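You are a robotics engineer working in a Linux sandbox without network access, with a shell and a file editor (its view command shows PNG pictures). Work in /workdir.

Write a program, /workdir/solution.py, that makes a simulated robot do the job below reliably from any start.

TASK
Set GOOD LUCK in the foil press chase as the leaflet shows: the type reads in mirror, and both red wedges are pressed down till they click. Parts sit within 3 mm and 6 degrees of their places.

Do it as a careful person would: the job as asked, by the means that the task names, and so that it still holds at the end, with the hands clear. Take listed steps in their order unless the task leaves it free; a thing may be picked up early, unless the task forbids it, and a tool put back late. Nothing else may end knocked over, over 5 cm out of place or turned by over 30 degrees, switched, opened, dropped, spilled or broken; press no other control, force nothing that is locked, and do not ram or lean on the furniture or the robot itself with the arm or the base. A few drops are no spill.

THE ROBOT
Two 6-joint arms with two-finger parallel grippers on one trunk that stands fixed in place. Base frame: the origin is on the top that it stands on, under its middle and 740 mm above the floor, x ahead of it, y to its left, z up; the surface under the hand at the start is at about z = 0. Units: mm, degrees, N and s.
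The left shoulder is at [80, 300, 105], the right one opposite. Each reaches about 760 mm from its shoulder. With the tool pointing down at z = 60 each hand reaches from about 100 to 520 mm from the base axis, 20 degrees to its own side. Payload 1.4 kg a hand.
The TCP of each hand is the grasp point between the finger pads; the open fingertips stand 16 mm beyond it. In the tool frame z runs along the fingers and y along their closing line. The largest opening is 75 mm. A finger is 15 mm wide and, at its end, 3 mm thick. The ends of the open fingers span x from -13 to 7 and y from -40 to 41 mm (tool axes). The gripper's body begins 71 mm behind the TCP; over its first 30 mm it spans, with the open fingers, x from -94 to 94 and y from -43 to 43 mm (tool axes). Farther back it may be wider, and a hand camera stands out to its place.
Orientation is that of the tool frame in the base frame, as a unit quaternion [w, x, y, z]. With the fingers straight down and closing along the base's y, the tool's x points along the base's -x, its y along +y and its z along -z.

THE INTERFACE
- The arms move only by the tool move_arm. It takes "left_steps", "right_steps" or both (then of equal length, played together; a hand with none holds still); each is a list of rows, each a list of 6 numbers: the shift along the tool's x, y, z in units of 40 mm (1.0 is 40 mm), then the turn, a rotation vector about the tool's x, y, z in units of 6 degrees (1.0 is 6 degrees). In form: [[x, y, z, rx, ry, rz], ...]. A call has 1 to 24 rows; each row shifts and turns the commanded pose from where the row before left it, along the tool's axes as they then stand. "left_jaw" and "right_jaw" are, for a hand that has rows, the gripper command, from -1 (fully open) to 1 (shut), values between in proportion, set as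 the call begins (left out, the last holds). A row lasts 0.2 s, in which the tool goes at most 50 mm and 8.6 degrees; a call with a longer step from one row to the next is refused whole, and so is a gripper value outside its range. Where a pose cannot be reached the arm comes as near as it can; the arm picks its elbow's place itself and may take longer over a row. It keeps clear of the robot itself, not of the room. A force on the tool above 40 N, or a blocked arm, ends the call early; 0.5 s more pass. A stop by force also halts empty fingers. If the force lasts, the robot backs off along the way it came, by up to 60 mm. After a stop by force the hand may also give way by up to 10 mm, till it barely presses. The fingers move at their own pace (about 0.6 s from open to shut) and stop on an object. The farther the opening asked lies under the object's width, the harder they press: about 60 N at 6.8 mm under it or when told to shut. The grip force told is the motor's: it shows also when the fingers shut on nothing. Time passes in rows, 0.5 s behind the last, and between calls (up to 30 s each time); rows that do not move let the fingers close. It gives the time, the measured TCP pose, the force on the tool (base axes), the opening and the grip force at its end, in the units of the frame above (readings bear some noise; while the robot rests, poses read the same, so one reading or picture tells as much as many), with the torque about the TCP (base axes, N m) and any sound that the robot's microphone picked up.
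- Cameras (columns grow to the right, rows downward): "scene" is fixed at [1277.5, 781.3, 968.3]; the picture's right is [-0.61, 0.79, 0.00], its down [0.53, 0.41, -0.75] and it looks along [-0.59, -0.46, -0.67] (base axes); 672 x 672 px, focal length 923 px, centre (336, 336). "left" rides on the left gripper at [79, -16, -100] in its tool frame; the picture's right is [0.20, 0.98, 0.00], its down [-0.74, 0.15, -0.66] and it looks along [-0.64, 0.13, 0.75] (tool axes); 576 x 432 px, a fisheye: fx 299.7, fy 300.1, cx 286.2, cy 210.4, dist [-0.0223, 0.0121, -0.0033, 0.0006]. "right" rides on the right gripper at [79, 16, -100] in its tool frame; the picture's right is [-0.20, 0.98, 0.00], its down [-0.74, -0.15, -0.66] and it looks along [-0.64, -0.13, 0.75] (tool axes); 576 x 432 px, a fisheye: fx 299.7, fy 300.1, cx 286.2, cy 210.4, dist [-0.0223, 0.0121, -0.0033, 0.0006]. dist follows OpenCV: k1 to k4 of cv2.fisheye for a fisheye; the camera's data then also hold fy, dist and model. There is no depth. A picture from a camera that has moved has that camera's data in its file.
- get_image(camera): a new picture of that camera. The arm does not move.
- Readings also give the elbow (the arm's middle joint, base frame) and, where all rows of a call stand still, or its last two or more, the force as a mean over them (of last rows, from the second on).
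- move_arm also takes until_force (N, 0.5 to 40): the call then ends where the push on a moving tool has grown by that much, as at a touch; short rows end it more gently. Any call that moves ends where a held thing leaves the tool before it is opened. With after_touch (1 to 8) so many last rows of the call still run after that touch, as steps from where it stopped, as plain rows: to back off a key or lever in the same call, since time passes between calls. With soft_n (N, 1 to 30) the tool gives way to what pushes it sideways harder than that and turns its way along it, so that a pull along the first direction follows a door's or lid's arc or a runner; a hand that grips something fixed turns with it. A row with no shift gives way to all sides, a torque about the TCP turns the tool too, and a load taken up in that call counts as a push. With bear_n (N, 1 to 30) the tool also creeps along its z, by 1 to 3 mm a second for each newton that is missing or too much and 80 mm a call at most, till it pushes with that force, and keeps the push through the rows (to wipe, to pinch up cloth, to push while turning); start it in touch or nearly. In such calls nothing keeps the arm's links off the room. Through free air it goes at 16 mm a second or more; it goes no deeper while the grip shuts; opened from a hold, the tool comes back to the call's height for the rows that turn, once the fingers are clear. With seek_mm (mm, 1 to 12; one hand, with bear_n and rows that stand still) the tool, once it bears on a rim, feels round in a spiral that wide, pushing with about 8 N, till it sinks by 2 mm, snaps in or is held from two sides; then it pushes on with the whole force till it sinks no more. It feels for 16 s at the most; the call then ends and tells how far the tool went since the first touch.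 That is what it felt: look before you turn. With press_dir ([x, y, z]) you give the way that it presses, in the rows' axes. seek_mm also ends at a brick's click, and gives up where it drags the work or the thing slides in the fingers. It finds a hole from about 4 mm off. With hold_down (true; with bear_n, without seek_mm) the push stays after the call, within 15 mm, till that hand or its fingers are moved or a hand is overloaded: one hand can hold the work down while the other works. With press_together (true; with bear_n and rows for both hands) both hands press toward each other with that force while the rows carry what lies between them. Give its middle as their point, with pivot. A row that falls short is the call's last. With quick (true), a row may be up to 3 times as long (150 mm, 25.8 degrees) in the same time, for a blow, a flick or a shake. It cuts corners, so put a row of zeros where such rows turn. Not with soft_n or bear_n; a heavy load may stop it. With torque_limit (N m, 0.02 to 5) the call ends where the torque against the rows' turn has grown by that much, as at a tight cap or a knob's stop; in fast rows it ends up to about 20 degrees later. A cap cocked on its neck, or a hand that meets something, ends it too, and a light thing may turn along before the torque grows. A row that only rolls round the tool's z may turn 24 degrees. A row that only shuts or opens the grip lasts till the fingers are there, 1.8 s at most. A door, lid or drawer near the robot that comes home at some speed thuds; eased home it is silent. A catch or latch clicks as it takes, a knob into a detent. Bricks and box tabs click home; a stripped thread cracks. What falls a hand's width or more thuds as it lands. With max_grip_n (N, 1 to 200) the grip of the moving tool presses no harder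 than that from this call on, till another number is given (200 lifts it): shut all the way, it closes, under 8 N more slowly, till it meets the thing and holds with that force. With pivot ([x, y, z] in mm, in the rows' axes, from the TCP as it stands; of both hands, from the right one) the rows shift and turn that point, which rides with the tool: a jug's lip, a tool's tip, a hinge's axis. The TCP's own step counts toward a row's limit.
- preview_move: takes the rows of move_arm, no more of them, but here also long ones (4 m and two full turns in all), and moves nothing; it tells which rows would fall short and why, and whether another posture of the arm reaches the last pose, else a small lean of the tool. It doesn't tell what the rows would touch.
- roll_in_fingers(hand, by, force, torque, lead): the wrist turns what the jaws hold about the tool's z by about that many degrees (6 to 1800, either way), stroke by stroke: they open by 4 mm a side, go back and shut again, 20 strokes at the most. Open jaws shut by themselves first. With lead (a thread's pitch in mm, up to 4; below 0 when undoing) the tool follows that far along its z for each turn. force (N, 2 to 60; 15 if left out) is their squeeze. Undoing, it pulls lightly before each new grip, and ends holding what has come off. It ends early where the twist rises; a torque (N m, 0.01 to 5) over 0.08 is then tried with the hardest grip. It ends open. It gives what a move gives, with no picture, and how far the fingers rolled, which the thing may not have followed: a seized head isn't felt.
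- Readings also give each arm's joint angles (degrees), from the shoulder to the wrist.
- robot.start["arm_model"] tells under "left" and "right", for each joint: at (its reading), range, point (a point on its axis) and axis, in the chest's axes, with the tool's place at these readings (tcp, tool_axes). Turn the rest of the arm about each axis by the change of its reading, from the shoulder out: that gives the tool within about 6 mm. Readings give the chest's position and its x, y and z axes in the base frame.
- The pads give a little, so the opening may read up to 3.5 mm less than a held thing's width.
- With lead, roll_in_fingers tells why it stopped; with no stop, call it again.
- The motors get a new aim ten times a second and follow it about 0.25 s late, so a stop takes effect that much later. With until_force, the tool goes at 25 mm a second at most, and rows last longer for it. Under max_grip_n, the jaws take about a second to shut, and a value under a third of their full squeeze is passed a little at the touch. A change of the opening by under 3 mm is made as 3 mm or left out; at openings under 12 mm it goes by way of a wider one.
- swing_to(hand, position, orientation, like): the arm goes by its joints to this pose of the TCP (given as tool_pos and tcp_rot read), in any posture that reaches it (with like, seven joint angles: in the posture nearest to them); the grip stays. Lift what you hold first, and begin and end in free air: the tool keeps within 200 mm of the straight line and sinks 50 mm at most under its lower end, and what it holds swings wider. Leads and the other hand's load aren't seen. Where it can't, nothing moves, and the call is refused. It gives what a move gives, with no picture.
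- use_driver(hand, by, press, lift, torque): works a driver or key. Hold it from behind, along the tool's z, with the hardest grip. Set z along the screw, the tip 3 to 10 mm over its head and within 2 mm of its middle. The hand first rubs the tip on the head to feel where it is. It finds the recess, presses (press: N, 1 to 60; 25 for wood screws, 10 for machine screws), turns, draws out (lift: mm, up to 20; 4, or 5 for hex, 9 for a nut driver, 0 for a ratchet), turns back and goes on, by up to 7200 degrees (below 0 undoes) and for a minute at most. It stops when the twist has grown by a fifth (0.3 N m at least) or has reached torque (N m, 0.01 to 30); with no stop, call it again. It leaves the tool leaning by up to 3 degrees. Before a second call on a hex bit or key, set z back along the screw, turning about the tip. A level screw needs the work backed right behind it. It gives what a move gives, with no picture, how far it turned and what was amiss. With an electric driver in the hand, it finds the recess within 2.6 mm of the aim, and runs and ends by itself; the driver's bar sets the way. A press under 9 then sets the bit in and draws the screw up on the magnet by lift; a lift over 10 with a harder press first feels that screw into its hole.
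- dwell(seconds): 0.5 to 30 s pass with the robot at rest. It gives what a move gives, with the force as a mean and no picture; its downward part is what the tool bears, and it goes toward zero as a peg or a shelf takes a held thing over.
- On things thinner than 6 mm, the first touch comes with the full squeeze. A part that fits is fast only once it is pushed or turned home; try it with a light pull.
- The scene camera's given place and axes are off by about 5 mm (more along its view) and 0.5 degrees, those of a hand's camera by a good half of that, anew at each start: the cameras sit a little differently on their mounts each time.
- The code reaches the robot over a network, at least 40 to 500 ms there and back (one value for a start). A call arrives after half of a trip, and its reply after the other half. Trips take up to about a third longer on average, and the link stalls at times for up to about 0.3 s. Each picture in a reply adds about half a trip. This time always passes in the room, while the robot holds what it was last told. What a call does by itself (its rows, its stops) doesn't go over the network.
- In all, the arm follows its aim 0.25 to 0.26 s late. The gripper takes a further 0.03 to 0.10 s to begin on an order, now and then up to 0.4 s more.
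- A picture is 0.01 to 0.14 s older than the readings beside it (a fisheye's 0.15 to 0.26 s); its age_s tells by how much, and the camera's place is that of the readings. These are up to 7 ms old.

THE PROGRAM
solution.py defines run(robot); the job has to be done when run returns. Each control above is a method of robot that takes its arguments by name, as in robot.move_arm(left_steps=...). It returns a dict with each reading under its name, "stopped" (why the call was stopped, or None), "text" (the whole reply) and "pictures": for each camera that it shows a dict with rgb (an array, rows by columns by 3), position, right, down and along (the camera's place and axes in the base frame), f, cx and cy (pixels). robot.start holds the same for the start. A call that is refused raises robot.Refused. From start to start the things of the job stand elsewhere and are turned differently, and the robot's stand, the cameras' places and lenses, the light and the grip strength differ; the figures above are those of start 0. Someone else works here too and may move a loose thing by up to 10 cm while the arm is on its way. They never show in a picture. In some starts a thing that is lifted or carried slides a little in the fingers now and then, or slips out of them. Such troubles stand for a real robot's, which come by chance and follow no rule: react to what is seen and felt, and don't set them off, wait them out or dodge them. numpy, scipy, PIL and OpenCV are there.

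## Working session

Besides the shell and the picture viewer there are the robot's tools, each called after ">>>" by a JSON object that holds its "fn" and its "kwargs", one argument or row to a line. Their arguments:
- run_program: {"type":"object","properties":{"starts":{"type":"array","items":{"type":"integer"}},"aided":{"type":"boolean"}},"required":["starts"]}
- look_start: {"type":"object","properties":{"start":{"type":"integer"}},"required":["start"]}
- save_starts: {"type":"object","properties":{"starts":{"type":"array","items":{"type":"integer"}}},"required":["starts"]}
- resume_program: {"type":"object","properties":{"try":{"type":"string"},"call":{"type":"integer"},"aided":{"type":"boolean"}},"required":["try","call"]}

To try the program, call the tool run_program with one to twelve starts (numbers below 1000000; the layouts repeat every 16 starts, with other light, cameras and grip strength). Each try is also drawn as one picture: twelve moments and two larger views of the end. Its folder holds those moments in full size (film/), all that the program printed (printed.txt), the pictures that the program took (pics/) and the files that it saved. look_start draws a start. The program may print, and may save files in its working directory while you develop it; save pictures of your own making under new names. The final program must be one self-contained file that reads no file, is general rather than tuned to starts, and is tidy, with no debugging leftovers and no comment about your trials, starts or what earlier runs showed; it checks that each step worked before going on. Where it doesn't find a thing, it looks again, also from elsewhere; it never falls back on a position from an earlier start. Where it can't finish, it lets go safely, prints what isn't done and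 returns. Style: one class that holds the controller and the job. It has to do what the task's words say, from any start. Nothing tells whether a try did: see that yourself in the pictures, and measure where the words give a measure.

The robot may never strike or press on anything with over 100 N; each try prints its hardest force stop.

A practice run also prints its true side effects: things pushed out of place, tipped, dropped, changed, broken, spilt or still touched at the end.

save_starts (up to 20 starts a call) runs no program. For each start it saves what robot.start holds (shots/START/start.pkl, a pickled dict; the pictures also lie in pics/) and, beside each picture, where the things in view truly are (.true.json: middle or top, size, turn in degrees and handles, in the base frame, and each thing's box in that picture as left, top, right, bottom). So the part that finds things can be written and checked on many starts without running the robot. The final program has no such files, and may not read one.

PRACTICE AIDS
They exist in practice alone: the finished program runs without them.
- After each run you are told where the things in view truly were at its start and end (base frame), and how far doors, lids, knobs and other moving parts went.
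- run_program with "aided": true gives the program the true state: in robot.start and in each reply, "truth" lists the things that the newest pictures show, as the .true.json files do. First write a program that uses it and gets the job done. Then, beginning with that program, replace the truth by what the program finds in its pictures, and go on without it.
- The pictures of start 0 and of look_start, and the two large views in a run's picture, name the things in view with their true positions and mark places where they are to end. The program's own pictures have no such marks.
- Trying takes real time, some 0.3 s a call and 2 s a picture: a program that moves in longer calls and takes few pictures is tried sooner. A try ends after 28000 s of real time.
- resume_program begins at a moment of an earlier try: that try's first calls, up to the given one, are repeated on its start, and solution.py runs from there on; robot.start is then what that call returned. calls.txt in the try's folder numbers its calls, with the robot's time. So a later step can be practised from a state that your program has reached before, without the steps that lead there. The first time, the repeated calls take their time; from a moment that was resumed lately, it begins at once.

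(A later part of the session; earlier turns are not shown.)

```bash
cd /workdir && ls src dev | head -100 && wc -l src/*.py
```

```text
dev:
W12.pkl
build.py
cam.py
dbg.py
ed.py
exbase.py
fing.py
fit0.py
harness.py
ims.pkl
kdata.pkl
kfit.py
kfit2.py
kfit3.py
kin.py
ld.py
lib.py
m0.png
m1.png
m2.png
m3.png
mont.py
obs12.pkl
p3.py
parts.py
parts007.pkl
parts2.py
poses004.pkl
py
raw.py
selfc.py
selfc2.py
selfc3.py
show.py
side.py
sum.sh
t_a.py
t_c.py
t_f.py
t_fix.py
t_hard.py
t_k.py
t_k2.py
t_k3.py
t_k4.py
t_k5.py
t_k6.py
t_l.py
t_l2.py
t_leaf.py
t_look.py
t_plan.py
t_reg.py
t_scene.py
t_sp.py
t_w.py
t_w2.py
t_w3.py
t_w4.py
t_x.py
t_y.py
tr.sh
tune.py
tune2.py
v.py
x1.py
x2.py
x3.py
x4.py
x5.py
x6.py
x7.py

src:
a_geom.py
b_arm.py
c_shapes.py
d_vision.py
d_vision2.py
e_state.py
f_motion.py
g_plan.py
g_plan2.py
h_job.py
   86 src/a_geom.py
  149 src/b_arm.py
  331 src/c_shapes.py
  191 src/d_vision.py
  126 src/d_vision2.py
  266 src/e_state.py
  164 src/f_motion.py
  128 src/g_plan.py
  279 src/g_plan2.py
  109 src/h_job.py
 1829 total
```

```bash
cd /workdir && cat src/a_geom.py src/b_arm.py src/c_shapes.py
```

```text
"""Sets GOOD LUCK in the foil press chase.

Lengths are in mm and angles in degrees; a pose is a 4 x 4 matrix. The chase's frame lies on the
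table under its middle, x towards the spacers' end and y away from the label. A part's frame lies
in the middle of its foot, with the axes that it has when it sits in the chase.
"""
import re
from functools import cache
from itertools import product
from types import SimpleNamespace as Record

import cv2
import numpy as np
from scipy.sparse import csr_matrix
from scipy.sparse.csgraph import dijkstra
from scipy.spatial import ConvexHull
from scipy.spatial.transform import Rotation

# ---------------------------------------------------------------- poses

X, Y, Z = np.eye(3)


def shift(x=0.0, y=0.0, z=0.0):
    pose = np.eye(4)
    pose[:3, 3] = x, y, z
    return pose


def twist(vector):
    """The pose of a shift (first three numbers) and a rotation vector (last three)."""
    pose = shift(*vector[:3])
    pose[:3, :3] = cv2.Rodrigues(np.radians(np.asarray(vector[3:], float)))[0]
    return pose


def untwist(pose):
    return np.r_[pose[:3, 3], Rotation.from_matrix(pose[:3, :3]).as_rotvec(degrees=True)]


def turn(axis, angle):
    return twist(np.r_[0, 0, 0, axis * angle])


def euler(axes, angles):
    """The poses of one or many sets of Euler angles."""
    poses = np.tile(np.eye(4), angles.shape[:-1] + (1, 1))
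    poses[..., :3, :3] = Rotation.from_euler(axes, angles, degrees=True).as_matrix()
    return poses


def invert(pose):
    back = np.eye(4)
    back[:3, :3] = pose[:3, :3].T
    back[:3, 3] = -pose[:3, :3].T @ pose[:3, 3]
    return back


def carry(pose, points):
    return np.asarray(points, float) @ pose[:3, :3].T + pose[:3, 3]


def about(point, pose):
    """The motion `pose`, made about `point` instead of the origin."""
    return shift(*point) @ pose @ shift(*-np.asarray(point, float))


def unit(vectors):
    return vectors / (np.linalg.norm(vectors, axis=-1, keepdims=True) + 1e-12)


def heading(vector):
    return np.degrees(np.arctan2(vector[1], vector[0]))


def gap(first, second):
    """Distance and angle between two poses."""
    step = untwist(invert(first) @ second)
    return np.linalg.norm(step[:3]), np.linalg.norm(step[3:])


def slopes(function, at, step=1e-3):
    """Value and Jacobian of a function."""
    value = function(at)
    return value, np.stack([(function(at + step * way) - value) / step for way in np.eye(len(at))], -1)

# ---------------------------------------------------------------- arms

SIDE = {"left": 1, "right": -1}
OTHER = {"left": "right", "right": "left"}
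ROOT = {hand: np.array([60.0, 300 * side, 0]) for hand, side in SIDE.items()}
LOWEST = np.array([-148, -88, 2, -88, 2, -118])
HIGHEST = np.array([173, 118, 175, 88, 178, 118])
STIFFNESS = np.array([80, 80, 80, 10, 10, 10])           # N m to the radian
UPPER_ARM, FOREARM, WRIST, HAND = 264.0, (245.0, 0, 60.0), 74.0, (44.0, 0, 166.25)
DOWN = np.diag([-1.0, 1, -1, 1])
TIP = 15.3                               # the fingertips' distance beyond the TCP
WIDEST = 75.0
MOUNT = {"left": twist([78.8, -16.45, -99.95, -34.3, -27.97, 74.73]),
         "right": twist([78.8, 16.45, -99.95, -29.5, -36.3, 96.82])}


def arm_frames(hand, joints):
    """The frames of the upper arm, the forearm, the wrist and the tool."""
    side = SIDE[hand]
    upper = shift(*ROOT[hand]) @ turn(Z, -side * joints[0]) @ shift(20, 0, 105) @ turn(Y, joints[1])
    fore = upper @ shift(z=UPPER_ARM) @ turn(Y, joints[2] - 90)
    wrist = fore @ shift(*FOREARM) @ turn(Y, joints[3] - 90)
    tool = wrist @ shift(z=-WRIST) @ turn(X, side * (joints[4] - 90)) @ turn(Z, side * joints[5]) @ DOWN
    return upper, fore, wrist, tool @ shift(*HAND)


def solve(hand, poses):
    """The joint angles for one pose or many, whatever their limits; too far off, the elbow overstretches."""
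    side, axes = SIDE[hand], poses[..., :3, :3] * [-1, 1, -1]
    x, y, z = np.moveaxis(poses[..., :3, 3] - poses[..., :3, :3] @ HAND - ROOT[hand] - 105 * Z, -1, 0)
    swing = np.arctan2(y, x)
    cos, sin = np.cos(swing)[..., None], np.sin(swing)[..., None]
    outward, sideways = cos * axes[..., 0, :] + sin * axes[..., 1, :], cos * axes[..., 1, :] - sin * axes[..., 0, :]
    pitch = np.arctan2(outward[..., 2], axes[..., 2, 2])
    out, up = np.hypot(x, y) - 20 + WRIST * np.sin(pitch), z + WRIST * np.cos(pitch)
    fore = np.linalg.norm(FOREARM)
    stretch = (out ** 2 + up ** 2 - UPPER_ARM ** 2 - fore ** 2) / (2 * UPPER_ARM * fore)
    bend = np.arccos(stretch.clip(-1, 1)) - 4.5 * (stretch - 1).clip(0)
    shoulder = np.arctan2(out, up) - np.arctan2(fore * np.sin(bend), UPPER_ARM + fore * np.cos(bend))
    elbow = bend + np.arctan2(FOREARM[2], FOREARM[0])
    return np.degrees(np.stack([-side * swing, shoulder, elbow, pitch - shoulder - elbow + np.pi,
                                np.pi / 2 - side * np.arcsin(sideways[..., 2].clip(-1, 1)),
                                side * np.arctan2(sideways[..., 0], sideways[..., 1])], -1))


def leeway(joints):
    """How far the joints are from their limits, the stretched elbow among them."""
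    room = np.minimum(joints - LOWEST, HIGHEST - joints).min(-1)
    return np.minimum(room, (joints[..., 2] - 14) / 2)


def pushing(hand, joints, force):
    """The joint angles to aim at so that the soft arm, held at these, pushes with this force."""
    levers = slopes(lambda at: carry(arm_frames(hand, at)[3], TIP * Z), joints)[1]
    aim = joints + np.degrees(np.degrees(force @ levers) / 1000 / STIFFNESS)
    while force.any() and leeway(aim) < min(1, leeway(joints) - 0.1):
        aim = joints + 0.8 * (aim - joints)
    return aim


def is_cramped(hand, joints):
    """Whether the hand is near its own shoulder, the trunk or the other arm."""
    x, y, _ = arm_frames(hand, joints)[3][:3, 3]
    return joints[2] > 120 or np.hypot(x, y) < 240 or SIDE[hand] * y < -130


def rows_between(poses):
    """The robot's rows that lead from each pose to the next."""
    return [(untwist(invert(a) @ b) / [40, 40, 40, 6, 6, 6]).tolist() for a, b in zip(poses, poses[1:])]


# What the readings leave out, and its likely size: the joints' offsets, their play, the base's
# shift and tilt, and the give of four joints under the arm's weight.
ERROR_MEANS = np.r_[[0] * 18, 0.2, 0.1, 1.6, -0.7]
ERROR_SIZES = np.r_[1, 1, 1, 2.5, 2.5, 3, [0.12] * 6, 20, 20, 20, 0.8, 0.8, 0.3, 0.4, 0.4, 0.7, 0.5]
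PLAY, BASE, GIVE = slice(6, 12), slice(12, 18), slice(18, 22)


def joint_errors(joints, errors):
    slants = np.stack([joints[..., 1], joints[..., 1:3].sum(-1), joints[..., 1:4].sum(-1), joints[..., 4] - 90], -1)
    give = np.zeros(joints.shape)
    give[..., 1:5] = errors[GIVE] * np.sin(np.radians(slants))
    return errors[:6] + errors[PLAY] + give


def base_error(hand, errors):
    return about(ROOT[hand], twist(errors[BASE]))


def true_frames(hand, joints, errors):
    return base_error(hand, errors) @ np.array(arm_frames(hand, joints + joint_errors(joints, errors)))


def joints_to_read(hand, poses, errors):
    """What the joints have to read for the tool to be truly at the poses."""
    joints = solve(hand, invert(base_error(hand, errors)) @ poses)
    return joints - joint_errors(joints - errors[:6], errors)


# Balls (x, y, z, radius) that cover the upper arm, the forearm, the wrist and the gripper's body.
LINK_BALLS = ([(0, 0, z, 44) for z in (80, 160, 220)],
              [(0, 0, 0, 50), (20, 0, 45, 50)] + [(x, 0, 60, 42) for x in (75, 120, 165, 205)],
              [(0, 0, 0, 48), (40, 0, -35, 42), (0, 0, -74, 46), (55, 0, -74, 45)],
              [(x, y, -71, 16) for x in (-90, -68, -46, -24, -3) for y in (-32, 0, 32)]
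              + [(-44, 0, -100, 38), (-44, 0, -130, 38)])
# A finger's rim: tool x and z, and how far its inner and outer faces lie behind the pad.
FINGER_RIM = np.array([(6, -45, 2, 22), (6, -26, 1.5, 14), (6, -11.6, 1.1, 7.6), (6, -3, 0.7, 6.2), (6, 6, 0.4, 4.6),
                       (6, TIP, 0, 2.9), (-0.8, TIP, 0, 2.9), (-7.5, TIP, 0, 2.9), (-12, 9.5, 0.2, 3.9),
                       (-16.5, 3.5, 0.5, 5), (-22, -3, 0.7, 6.2), (-31, -11.6, 1.1, 7.6), (-41, -21, 1.5, 12),
                       (-51, -28, 1.7, 15), (-62, -35, 2, 18), (-81, -44, 2, 22), (-95, -50, 2, 22)])


def hand_balls(hand, opening):
    """Balls that cover the gripper with its fingers and its camera, in the tool's frame."""
    side = SIDE[hand]
    camera = [(30, -6 * side, -88, 14), (58, -11 * side, -98, 14), (88, -28 * side, -108, 15), (88, -8 * side, -108, 15)]
    fingers = [(x, way * (opening / 2 + y), z, 0) for x, z, *faces in FINGER_RIM for y in faces for way in (1, -1)]
    return np.array(LINK_BALLS[3] + camera + fingers, float)


def carry_balls(pose, balls):
    balls = np.asarray(balls, float)
    return np.c_[carry(pose, balls[:, :3]), balls[:, 3]]


def arm_balls(frames, tool_balls):
    return np.concatenate([carry_balls(*link) for link in zip(frames, LINK_BALLS[:3] + (tool_balls,))])


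def aimed(hand, swing, reach, height, roll=0, lean=0, outward=0):
    """A tool pose by its bearing and distance from the arm's foot; the bearing counts towards the middle."""
    return (shift(*ROOT[hand]) @ turn(Z, -SIDE[hand] * swing) @ shift(reach, 0, height) @ turn(Y, -outward)
            @ turn(Z, roll) @ turn(Y, lean) @ DOWN)


def above(poses, height):
    """The poses lifted; a tool that leans far also draws back a little."""
    lifted, back = poses.copy(), -poses[..., :3, 2] * [1, 1, 0]
    lifted[..., :3, 3] += height * (Z + back * (4 * np.linalg.norm(back, axis=-1, keepdims=True) - 1.5).clip(0, 0.9))
    return lifted


def clearance(balls, room):
    """How far balls stay outside the margins of the solids and the other arm in a room."""
    depths = (room.planes[..., :3] @ balls[:, :3].T + room.planes[..., 3:]).max(1) - balls[:, 3]
    apart = np.linalg.norm(balls[:, None, :3] - room.balls[:, :3], axis=-1) - balls[:, 3:] - room.balls[:, 3]
    return min(depths.min(), apart.min())



# ---------------------------------------------------------------- shapes

# Colour channels; an edge is brighter in its channel on its left.
LIGHT = np.array([1, 1, 1]) / 3
WARM = np.array([0.7, 0, -0.7])
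RED = np.array([0.7, -0.7, 0])
NONE = np.zeros(3)
ANY = np.full(3, 9.0)                    # stands for a step of any colour
GOLD = np.array([1, 0, -0.6])

RIM, FLOOR = 16.0, 6.0                   # heights of the chase's top and of its pocket's floor
OUTER, POCKET, NOTCH = (82.5, 54.0), (58.3, 35.0), (64.7, 9.2)       # half sizes
ROW = 22.0                               # a row's distance from the chase's middle
DEPTH = 25.0                             # of every part, across its row
BODY, FACE = 21.8, 23.0                  # heights of a type block's shoulder and of its letter
STROKE = 3.6


def arc(x, y, half_width, half_height, start, end):
    angles = np.radians(np.linspace(start, end, int(abs(end - start) / 15) + 1))
    return list(np.c_[x + half_width * np.cos(angles), y + half_height * np.sin(angles)])


# Each type block's width, and the middle lines of its mirrored letter.
TYPE = {
    "G": (21.7, [arc(0, 0, 7.35, 6.95, 132, -180), [(-9, -0.6), (-0.7, -0.6)]]),
    "O": (22.6, [arc(0, 0, 7.55, 7, 0, 360)]),
    "D": (20.6, [[(8.8, 7)] + arc(0.4, 0, 7, 7, 90, 270) + [(8.8, -7)], [(7, 8.8), (7, -8.8)]]),
    "L": (19.5, [[(6.1, 8.8), (6.1, -8.8)], [(7.9, -7), (-7.7, -7)]]),
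    "U": (22.6, [[(-7.8, 8.8)] + arc(0, -0.85, 7.8, 6.15, 180, 360) + [(7.8, 8.8)]]),
    "C": (21.4, [arc(-0.9, 0, 7.25, 6.95, 136, -136)]),
    "K": (23.8, [[(8.5, 8.8), (8.5, -8.8)], [(8.5, -3), (-7.3, 8.7)], [(2.1, 0.9), (-7.3, -8.7)]]),
    "E": (19.7, [[(6.5, 8.8), (6.5, -8.8)], [(8.3, 7), (-8.1, 7)], [(8.3, 0), (-6.5, 0)], [(8.3, -7), (-8.1, -7)]]),
    "T": (21.7, [[(-8.75, 7), (8.75, 7)], [(0, 8.8), (0, -8.8)]]),
}


def edge(start, end, left, right, outline=NONE, crease=NONE, spacing=2.5, margin=1.2, most=99):
    """Samples of an edge. Each row: point, direction, the normals of the faces to its left and
    right, and the channel in which it shows with one of them in sight and with both."""
    start, end = np.array(start, float), np.array(end, float)
    length = np.linalg.norm(end - start)
    count = int(np.clip(round((length - 2 * margin) / spacing), 1, most))
    way = (end - start) / length
    spots = margin + (np.arange(count) + 0.5) / count * (length - 2 * margin)
    return [(start + spot * way, way, left, right, outline, crease) for spot in spots]


def ring(corners):
    return zip(corners, list(corners[1:]) + [corners[0]])


def rectangle(left, right, near, far, z):
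    return [(left, near, z), (right, near, z), (right, far, z), (left, far, z)]


def decal(corners, channel):
    return [row for start, end in ring(corners) for row in edge(start, end, Z, Z, crease=channel)]


def solid(corners):
    """A convex body: its corners, and the planes that bound it."""
    corners = np.array(corners, float)
    return Record(corners=corners, planes=np.unique(ConvexHull(corners).equations.round(6), axis=0))


def box(left, right, near, far, bottom, top):
    return solid(rectangle(left, right, near, far, bottom) + rectangle(left, right, near, far, top))


def part_shape(kind, levels, outline, crease=NONE, extra=(), spacing=2.5):
    """A convex part from its level sections (width, depth, height), the lowest first."""
    rings = np.array([rectangle(-width / 2, width / 2, -depth / 2, depth / 2, z) for width, depth, z in levels])
    sides = unit(np.cross(np.roll(rings[1:], -1, 1) - rings[1:], rings[1:] - rings[:-1]))
    faces, rows = [[-Z] * 4, *sides, [Z] * 4], list(extra)
    for i, k in product(range(len(rings)), range(4)):
        lines = [(rings[i, k], rings[i, (k + 1) % 4], faces[i + 1][k], faces[i][k])]
        lines += [(rings[i - 1, k], rings[i, k], faces[i][k - 1], faces[i][k])] * (i > 0)
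        for line in lines:
            rows += edge(*line, outline, crease, spacing, most=16)
    corners = rings.reshape(-1, 3)
    size = np.ptp(corners, axis=0)
    return Record(edges=np.array(rows, float), solids=[solid(corners)], size=size, middle=size[2] / 2 * Z, kind=kind)


def block(width, depth, height):
    return [(width, depth, 0), (width, depth, height)]


def stroke_distance(points, strokes):
    """How far points lie from the middle lines of a letter; the lines end square."""
    nearest = np.full(len(points), np.inf)
    for stroke in strokes:
        for start, end in zip(np.array(stroke[:-1]), np.array(stroke[1:])):
            way, length = unit(end - start), np.linalg.norm(end - start)
            along = (points - start) @ way
            across = np.abs((points - start) @ [-way[1], way[0]])
            nearest = np.minimum(nearest, np.where(np.abs(along - length / 2) < length / 2 + 0.3, across, np.inf))
    return nearest


def letter_edges(strokes):
    rows = []
    for stroke in strokes:
        line = [np.r_[point, FACE] for point in stroke]
        for run in (line, line[::-1]):
            for start, end in zip(run, run[1:]):
                out = np.cross(unit(end - start), Z) * STROKE / 2
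                rows += edge(start + out, end + out, Z, Z, crease=LIGHT, spacing=2, margin=0)
            rows += edge(end + out, end - out, Z, Z, crease=LIGHT)
    rows = np.array(rows, float)
    beside = rows[:, 0] + 0.8 * np.cross(rows[:, 1], Z)
    return rows[stroke_distance(beside[:, :2], strokes) > STROKE / 2 + 0.4]


def chase_shape():
    (ox, oy), (px, py), (nx, ny) = OUTER, POCKET, NOTCH
    half = [(px, -py), (px, -ny), (nx, -ny), (nx, ny), (px, ny), (px, py)]
    pocket = [(x, y, RIM) for x, y in half + [(-x, -y) for x, y in half]][::-1]
    rows = decal(rectangle(-35, 35, -50, -38.8, RIM + 0.2), LIGHT)
    for y in (ROW, -ROW):
        rows += decal([(-73.9, y - 6.1, RIM + 0.2), (-62.8, y, RIM + 0.2), (-73.9, y + 6.1, RIM + 0.2)], RED)
    for corners, outline in ((rectangle(-ox, ox, -oy, oy, RIM), RED), (pocket, LIGHT)):
        for start, end in ring(np.array(corners)):
            rows += edge(start, end, Z, np.cross(unit(end - start), Z), outline, LIGHT, spacing=3)
    solids = [box(-ox, ox, -oy, oy, 0, FLOOR - 2)]
    for side in (1, -1):
        solids += [box(-ox, ox, side * py, side * oy, 0, RIM), box(side * nx, side * ox, -oy, oy, 0, RIM),
                   box(side * px, side * ox, ny, oy, 0, RIM), box(side * px, side * ox, -ny, -oy, 0, RIM),
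                   box(side * ox, side * 106, -12, 12, 0, 7)]
    pairs = [((x, y * (oy - 9), RIM), (x, y * (oy + 16), 8), 8 * RED) for x in range(-72, 73, 24) for y in (1, -1)]
    pairs += [((x * (ox - 10), y, RIM), (x * (ox + 16), y, 8), 8 * RED) for y in (-44, -26, 26, 44) for x in (1, -1)]
    pairs += [((x, -44.5, RIM), (x, 44.5, RIM), 2.5 * LIGHT) for x in range(-27, 28, 9)]
    return Record(edges=np.array(rows, float), solids=solids, middle=RIM * Z, kind="chase", pairs=np.array(pairs),
                  grain=(9, 10))


def leaflet_shape():
    """The stand with the leaflet; its frame lies in the middle of the front edge, y to the back."""
    face = turn(X, 60)
    sheet = carry(face, rectangle(-210, 210, 0, 301.5, 0))
    panels = [carry(face, np.c_[corners, np.zeros(4)]) for corners in (
        [(72, 29), (180, 29), (180, 100), (72, 100)], [(-85.5, 48), (20.5, 28.5), (35, 93.5), (-71, 112)],
        [(-191, 187), (-121, 175), (-111.5, 218), (-181, 230)])]
    rows = [row for corners, channel in [(sheet, LIGHT)] + [(panel, -LIGHT) for panel in panels]
            for start, end in ring(corners)
            for row in edge(start, end, face[:3, 2], face[:3, 2], crease=channel, spacing=12, margin=6)]
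    pairs = [(carry(face, (x, 18, 0)), (x, -22, 0), 8 * RED) for x in range(-190, 191, 38)]
    for panel in panels:
        middle = panel.mean(0)
        for out in [(start + end) / 2 - middle for start, end in ring(panel)]:
            pairs += [(middle + out + 14 * unit(out), middle + out - 12 * unit(out), 2.5 * LIGHT)]
    return Record(edges=np.array(rows, float), solids=[solid(np.r_[sheet, rectangle(-210, 210, 0, 195, 0)[2:]])],
                  middle=sheet.mean(0) / 2, kind="leaflet", pairs=np.array(pairs), grain=(12, 5))


# A finger's outline in its own camera: tool x, distance from the pad, tool z.
FINGER = np.array([(6.1, 21.46, -45), (6.07, 7.54, -11.62), (6.02, 2.81, 15.26), (6.02, -0.1, 15.26),
                   (-7.55, -0.1, 15.26), (-49.9, 2.02, -35)])


def fingers_shape(opening):
    rows, solids = [], []
    for side in (1, -1):
        place = lambda points: (np.array(points, float) + [0, opening / 2, 0]) * [1, side, 1]
        line = place(FINGER)[::side]
        for start, end in zip(line, line[1:]):
            rows += edge(start, end, X, X, crease=-LIGHT, margin=min(3, np.linalg.norm(end - start) / 8))
        solids.append(solid(place(list(FINGER[1:5]) + [(6, 1.2, -11.6), (-31, 1.2, -11.6), (-31, 7.5, -11.6),
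                                                       (-7.5, 2.8, TIP)])))
        solids.append(solid(place([FINGER[1], (6, 1.2, -11.6), (-31, 1.2, -11.6), (-31, 7.5, -11.6)]
                                  + [(x, y, z) for x, z in ((7, -46), (7, -60), (-70, -46), (-70, -60))
                                     for y in (2, 23)])))
    solids.append(box(-105, 9, -48, 48, -110, -54))
    return Record(edges=np.array(rows, float), solids=solids, middle=TIP * Z, kind="fingers")


CHASE, LEAFLET = chase_shape(), leaflet_shape()
POLE = [box(-46, 46, -46, 46, 0, 95), box(-160, 28, -28, 28, 0, 600)]
PLATES = [box(24, 96, 199 * side, 401 * side, 0, 4) for side in SIDE.values()]
TURRETS = [box(18, 110, 256 * side, 344 * side, 0, 140) for side in SIDE.values()]
SHAPES = {name: part_shape("type", block(width, DEPTH + 0.3, BODY), WARM, extra=letter_edges(strokes))
          for name, (width, strokes) in TYPE.items()}
SHAPES["block"] = part_shape("type", block(22, DEPTH, BODY), WARM)
SHAPES["spacer"] = part_shape("spacer", block(12, DEPTH, 19), ANY, ANY, spacing=2)
SHAPES["spacer"].edges[:, 0] = (SHAPES["spacer"].edges[:, 0] - 9.5 * Z) * [0.98, 0.99, 0.935] + 9.5 * Z    # bevelled
SHAPES["bar"] = part_shape("bar", block(129, 18, 10), RED - LIGHT, spacing=1.5)
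SHAPES["wedge"] = part_shape("wedge", [(9.5, 23.2, 0), (13.9, DEPTH, 7), (13.9, DEPTH, 20.4)], RED, ANY)


def letter_pattern(strokes):
    across, down = np.meshgrid(np.arange(-13, 14) * GRAIN, np.arange(-14, 15) * GRAIN)
    ink = (STROKE / 2 - stroke_distance(np.c_[across.ravel(), down.ravel()], strokes)) / GRAIN + 0.5
    return cv2.GaussianBlur(np.float32(ink.clip(0, 1).reshape(across.shape)), (0, 0), 0.7)


GRAIN = 0.8                              # mm to a pixel of the letters' patterns
PATTERNS = {name: letter_pattern(strokes) for name, (_, strokes) in TYPE.items()}
# The ways in which a part can lie; the first is upright.
FACES = [np.eye(4), turn(Y, 90), turn(Y, -90), turn(X, 90), turn(X, -90), turn(X, 180)]


def lying(shape, face, place):
    """The pose of a thing that lies on the bench on this face, at this x, y and heading."""
    if shape.kind in ("chase", "leaflet"):
        return shift(*place[:2]) @ turn(Z, place[2])
    height = np.abs(FACES[face][2, :3]) @ shape.size / 2
    return shift(*place[:2], height) @ turn(Z, place[2]) @ FACES[face] @ shift(*-shape.middle)


def tipped(shape, pose, axis, angle):
    """A part's pose turned about a level axis, so that it stands on its lowest edge."""
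    pose = about(carry(pose, shape.middle), turn(axis, angle)) @ pose
    return shift(z=-carry(pose, shape.solids[0].corners)[:, 2].min()) @ pose


def place_of(shape, pose):
    """The face, and the x, y and heading, that come nearest to a pose."""
    face = int(np.argmax([pose[2, :3] @ turned[2, :3] for turned in FACES]))
    spot = pose[:3, 3] if shape.kind in ("chase", "leaflet") else carry(pose, shape.middle)
    return face, np.r_[spot[:2], heading((pose @ FACES[face].T)[:, 0])]


PAD = TIP - 4                            # where the pads bear, along the tool's z
PAD_POINTS = np.array([(x, 0, z) for x in np.linspace(-7, 5.5, 6) for z in TIP - np.linspace(0.5, 9.5, 6)])
LIFT = 38.0                              # the height from which the hand comes down on a part
GAPE, RELEASE = 14.0, 7.0                # how much wider than a part the fingers open, on the bench and in the chase
DRAG = 70.0                              # how far a part is drawn over the bench in one stroke
PRESS = 110                              # how far below a wedge the soft arm may be aimed to press it
TWO_WAY = ("O", "bar", "spacer", "wedge")        # parts that may sit either way round


@cache
def list_grasps(name):
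    """The ways to hold a part, the best first: the tool's poses in its frame, its width between the
    pads, a cost, and whether the hold serves on each of its faces and for seating it."""
    shape = SHAPES[name]
    holds = []
    for across, axes in enumerate([np.eye(4), turn(Z, 90), turn(X, 90)][:1 if name == "bar" else 3]):
        length, width, height = np.abs(shape.size @ axes[:3, :3])
        alongs = (0, 20, 40, 58) if name == "bar" else (0, 5) if across else (0, 3, 5, 7.5)
        ups = (1.3, 3) if name == "bar" else (0, height / 2 - 6, 6 - height / 2, height / 2 - 3, 3 - height / 2)
        for along, up, flip, lean in product({way * a for a in alongs for way in (1, -1)}, ups, (0, 180),
                                             range(-180, 180, 5)):
            pose = shift(along, 0, up) @ turn(Z, flip) @ turn(Y, lean) @ DOWN @ shift(z=-PAD)
            x, _, z = carry(pose, PAD_POINTS).T
            bite = np.mean((np.abs(x) < length / 2) & (np.abs(z) < height / 2))
            if bite > 0.4:
                holds.append((3 * (1 - bite) + 5 * abs(along) / length + across, shift(*shape.middle) @ axes @ pose,
                              width, not across and abs(lean) <= 25 and abs(along) < 30))
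    costs, poses, widths, seating = map(np.array, zip(*sorted(holds, key=lambda hold: hold[0])))
    balls, on_face = hand_balls("left", 40), []
    for face in range(len(FACES)):
        tools = lying(shape, face, (0, 0, 0)) @ poses
        lowest = (tools[:, 2, :3] @ balls[:, :3].T + tools[:, 2, 3:] - balls[:, 3]).min(1)
        on_face.append((lowest > 1.55) & (np.abs(tools[:, 2, 1]) < 0.1))
    # In the row, the fingers must not stand out over the neighbour.
    rim = np.array([(x, 0, TIP - back) for back in np.arange(0, 25, 0.5) for x in (7, -9 - 0.8 * back)])
    x, _, z = np.moveaxis(rim @ poses[:, :3, :3].transpose(0, 2, 1) + poses[:, None, :3, 3], -1, 0)
    allowed = shape.size[0] / 2 + {"type": 0, "wedge": 4}.get(shape.kind, np.inf)
    seating = [seating & (np.where(z < FACE + 0.5, way * x, 0).max(1) < allowed) for way in (1, -1)]
    return Record(poses=poses, widths=widths, costs=costs, on_face=np.array(on_face), seating=seating)


def make_nips(shape, face, draws):
    """Holds with the very fingertips, canted and askew, from rows of seven numbers between -1 and 1.

    Such a hold can draw a part along; its fault tells by how much it misses the part or meets the bench."""
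    size = np.abs(FACES[face][:3, :3]) @ shape.size
    across = np.where(size[:2].max() > 30, size[1] > 30, draws[:, 0] > 0).astype(int)
    length, width = size[across], size[1 - across]
    skews, cant, lean = (draws[:, 4:] * [35, 35, 55]).T
    poses = euler("ZXY", np.c_[180 * (draws[:, 1] > 0), cant, lean]) @ DOWN @ shift(z=-PAD)
    poses[:, 0, 3] += draws[:, 2] * (length / 2 + 3)
    poses[:, 2, 3] += (draws[:, 3] + 1) * size[2] / 2
    pads = (PAD_POINTS @ poses[:, :3, :3].transpose(0, 2, 1) + poses[:, None, :3, 3]
            + np.multiply.outer((0.5, -0.5), width[:, None] * poses[:, :3, 1])[:, :, None])
    inside = np.minimum(length[:, None] / 2 - np.abs(pads[..., 0]), size[2] - pads[..., 2])
    bite = np.sort(inside)[..., -4].min(0)
    balls = hand_balls("left", size[:2].min() + GAPE)
    lowest = (poses[:, 2, :3] @ balls[:, :3].T + poses[:, 2, 3:] - balls[:, 3]).min(1)
    return Record(poses=invert(lying(shape, face, (0, 0, 0))) @ euler("Z", 90 * across[:, None]) @ poses,
                  widths=width, skews=skews, faults=(2 - bite).clip(0) + (1.5 - lowest).clip(0),
                  costs=(skews / 25) ** 2 + (cant / 15) ** 2 + (lean / 40) ** 2 - bite.clip(0, 6) / 2)


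def skewed(tools, angles):
    """Tool poses turned about the upright through their pads."""
    turned = euler("Z", np.asarray(angles)[..., None]) @ tools
    turned[..., :3, 3] = (tools @ [0, 0, PAD, 1])[..., :3] - PAD * turned[..., :3, 2]
    return turned


def cheapest_chain(costs, goals, fits):
    """The cheapest way from row 0 to a goal row, by turns along a row and a column: (row, column) pairs that fit."""
    rows, columns = np.nonzero(np.isfinite(costs))
    graph = csr_matrix((costs[rows, columns], (rows, len(costs) + columns)), (sum(costs.shape),) * 2)
    for _ in range(400):
        before = dijkstra(graph, False, list(goals), True, limit=1000, min_only=True)[1]
        chain = [0]
        while before[chain[-1]] >= 0:
            chain.append(before[chain[-1]])
        links = [(min(pair), max(pair) - len(costs)) for pair in zip(chain, chain[1:])]
        faults = [link for link in links if not fits(*link)]
        if not faults:
            return links
        for row, column in faults:
            graph[row, len(costs) + column] = 2000
    return []


PARKED = (-12, 225, 150)
BENCH = np.array([(x, y, 12) for x in range(30, 860, 25) for y in range(-575, 576, 25)
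                  if np.hypot(x - 60, abs(y) - 300) < 780], float)
ROLLS = (-90, -45, 0, 45, 90)
STANDS = [*product(range(-30, 91, 15), (220, 300, 380, 460), (90, 130), ROLLS, (-20, 0, 25)),
          *product(range(-30, 61, 15), (540, 610), (140,), ROLLS, (0,), (30, 45))]


def seats():
    """The parts in the leaflet's order, each with its place in the chase."""
    places = [("bar", shift(z=FLOOR))] + [("spacer", shift(POCKET[0] - 6, y, FLOOR)) for y in (ROW, -ROW)]
    for word, y in (("GOOD", ROW), ("LUCK", -ROW)):
        end = POCKET[0] - 12
        for name in word:
            places.append((name, shift(end - TYPE[name][0] / 2, y, FLOOR)))
            end -= TYPE[name][0] + 0.3
    return places + [("wedge", shift(7.3 - POCKET[0], y, FLOOR)) for y in (ROW, -ROW)]
```

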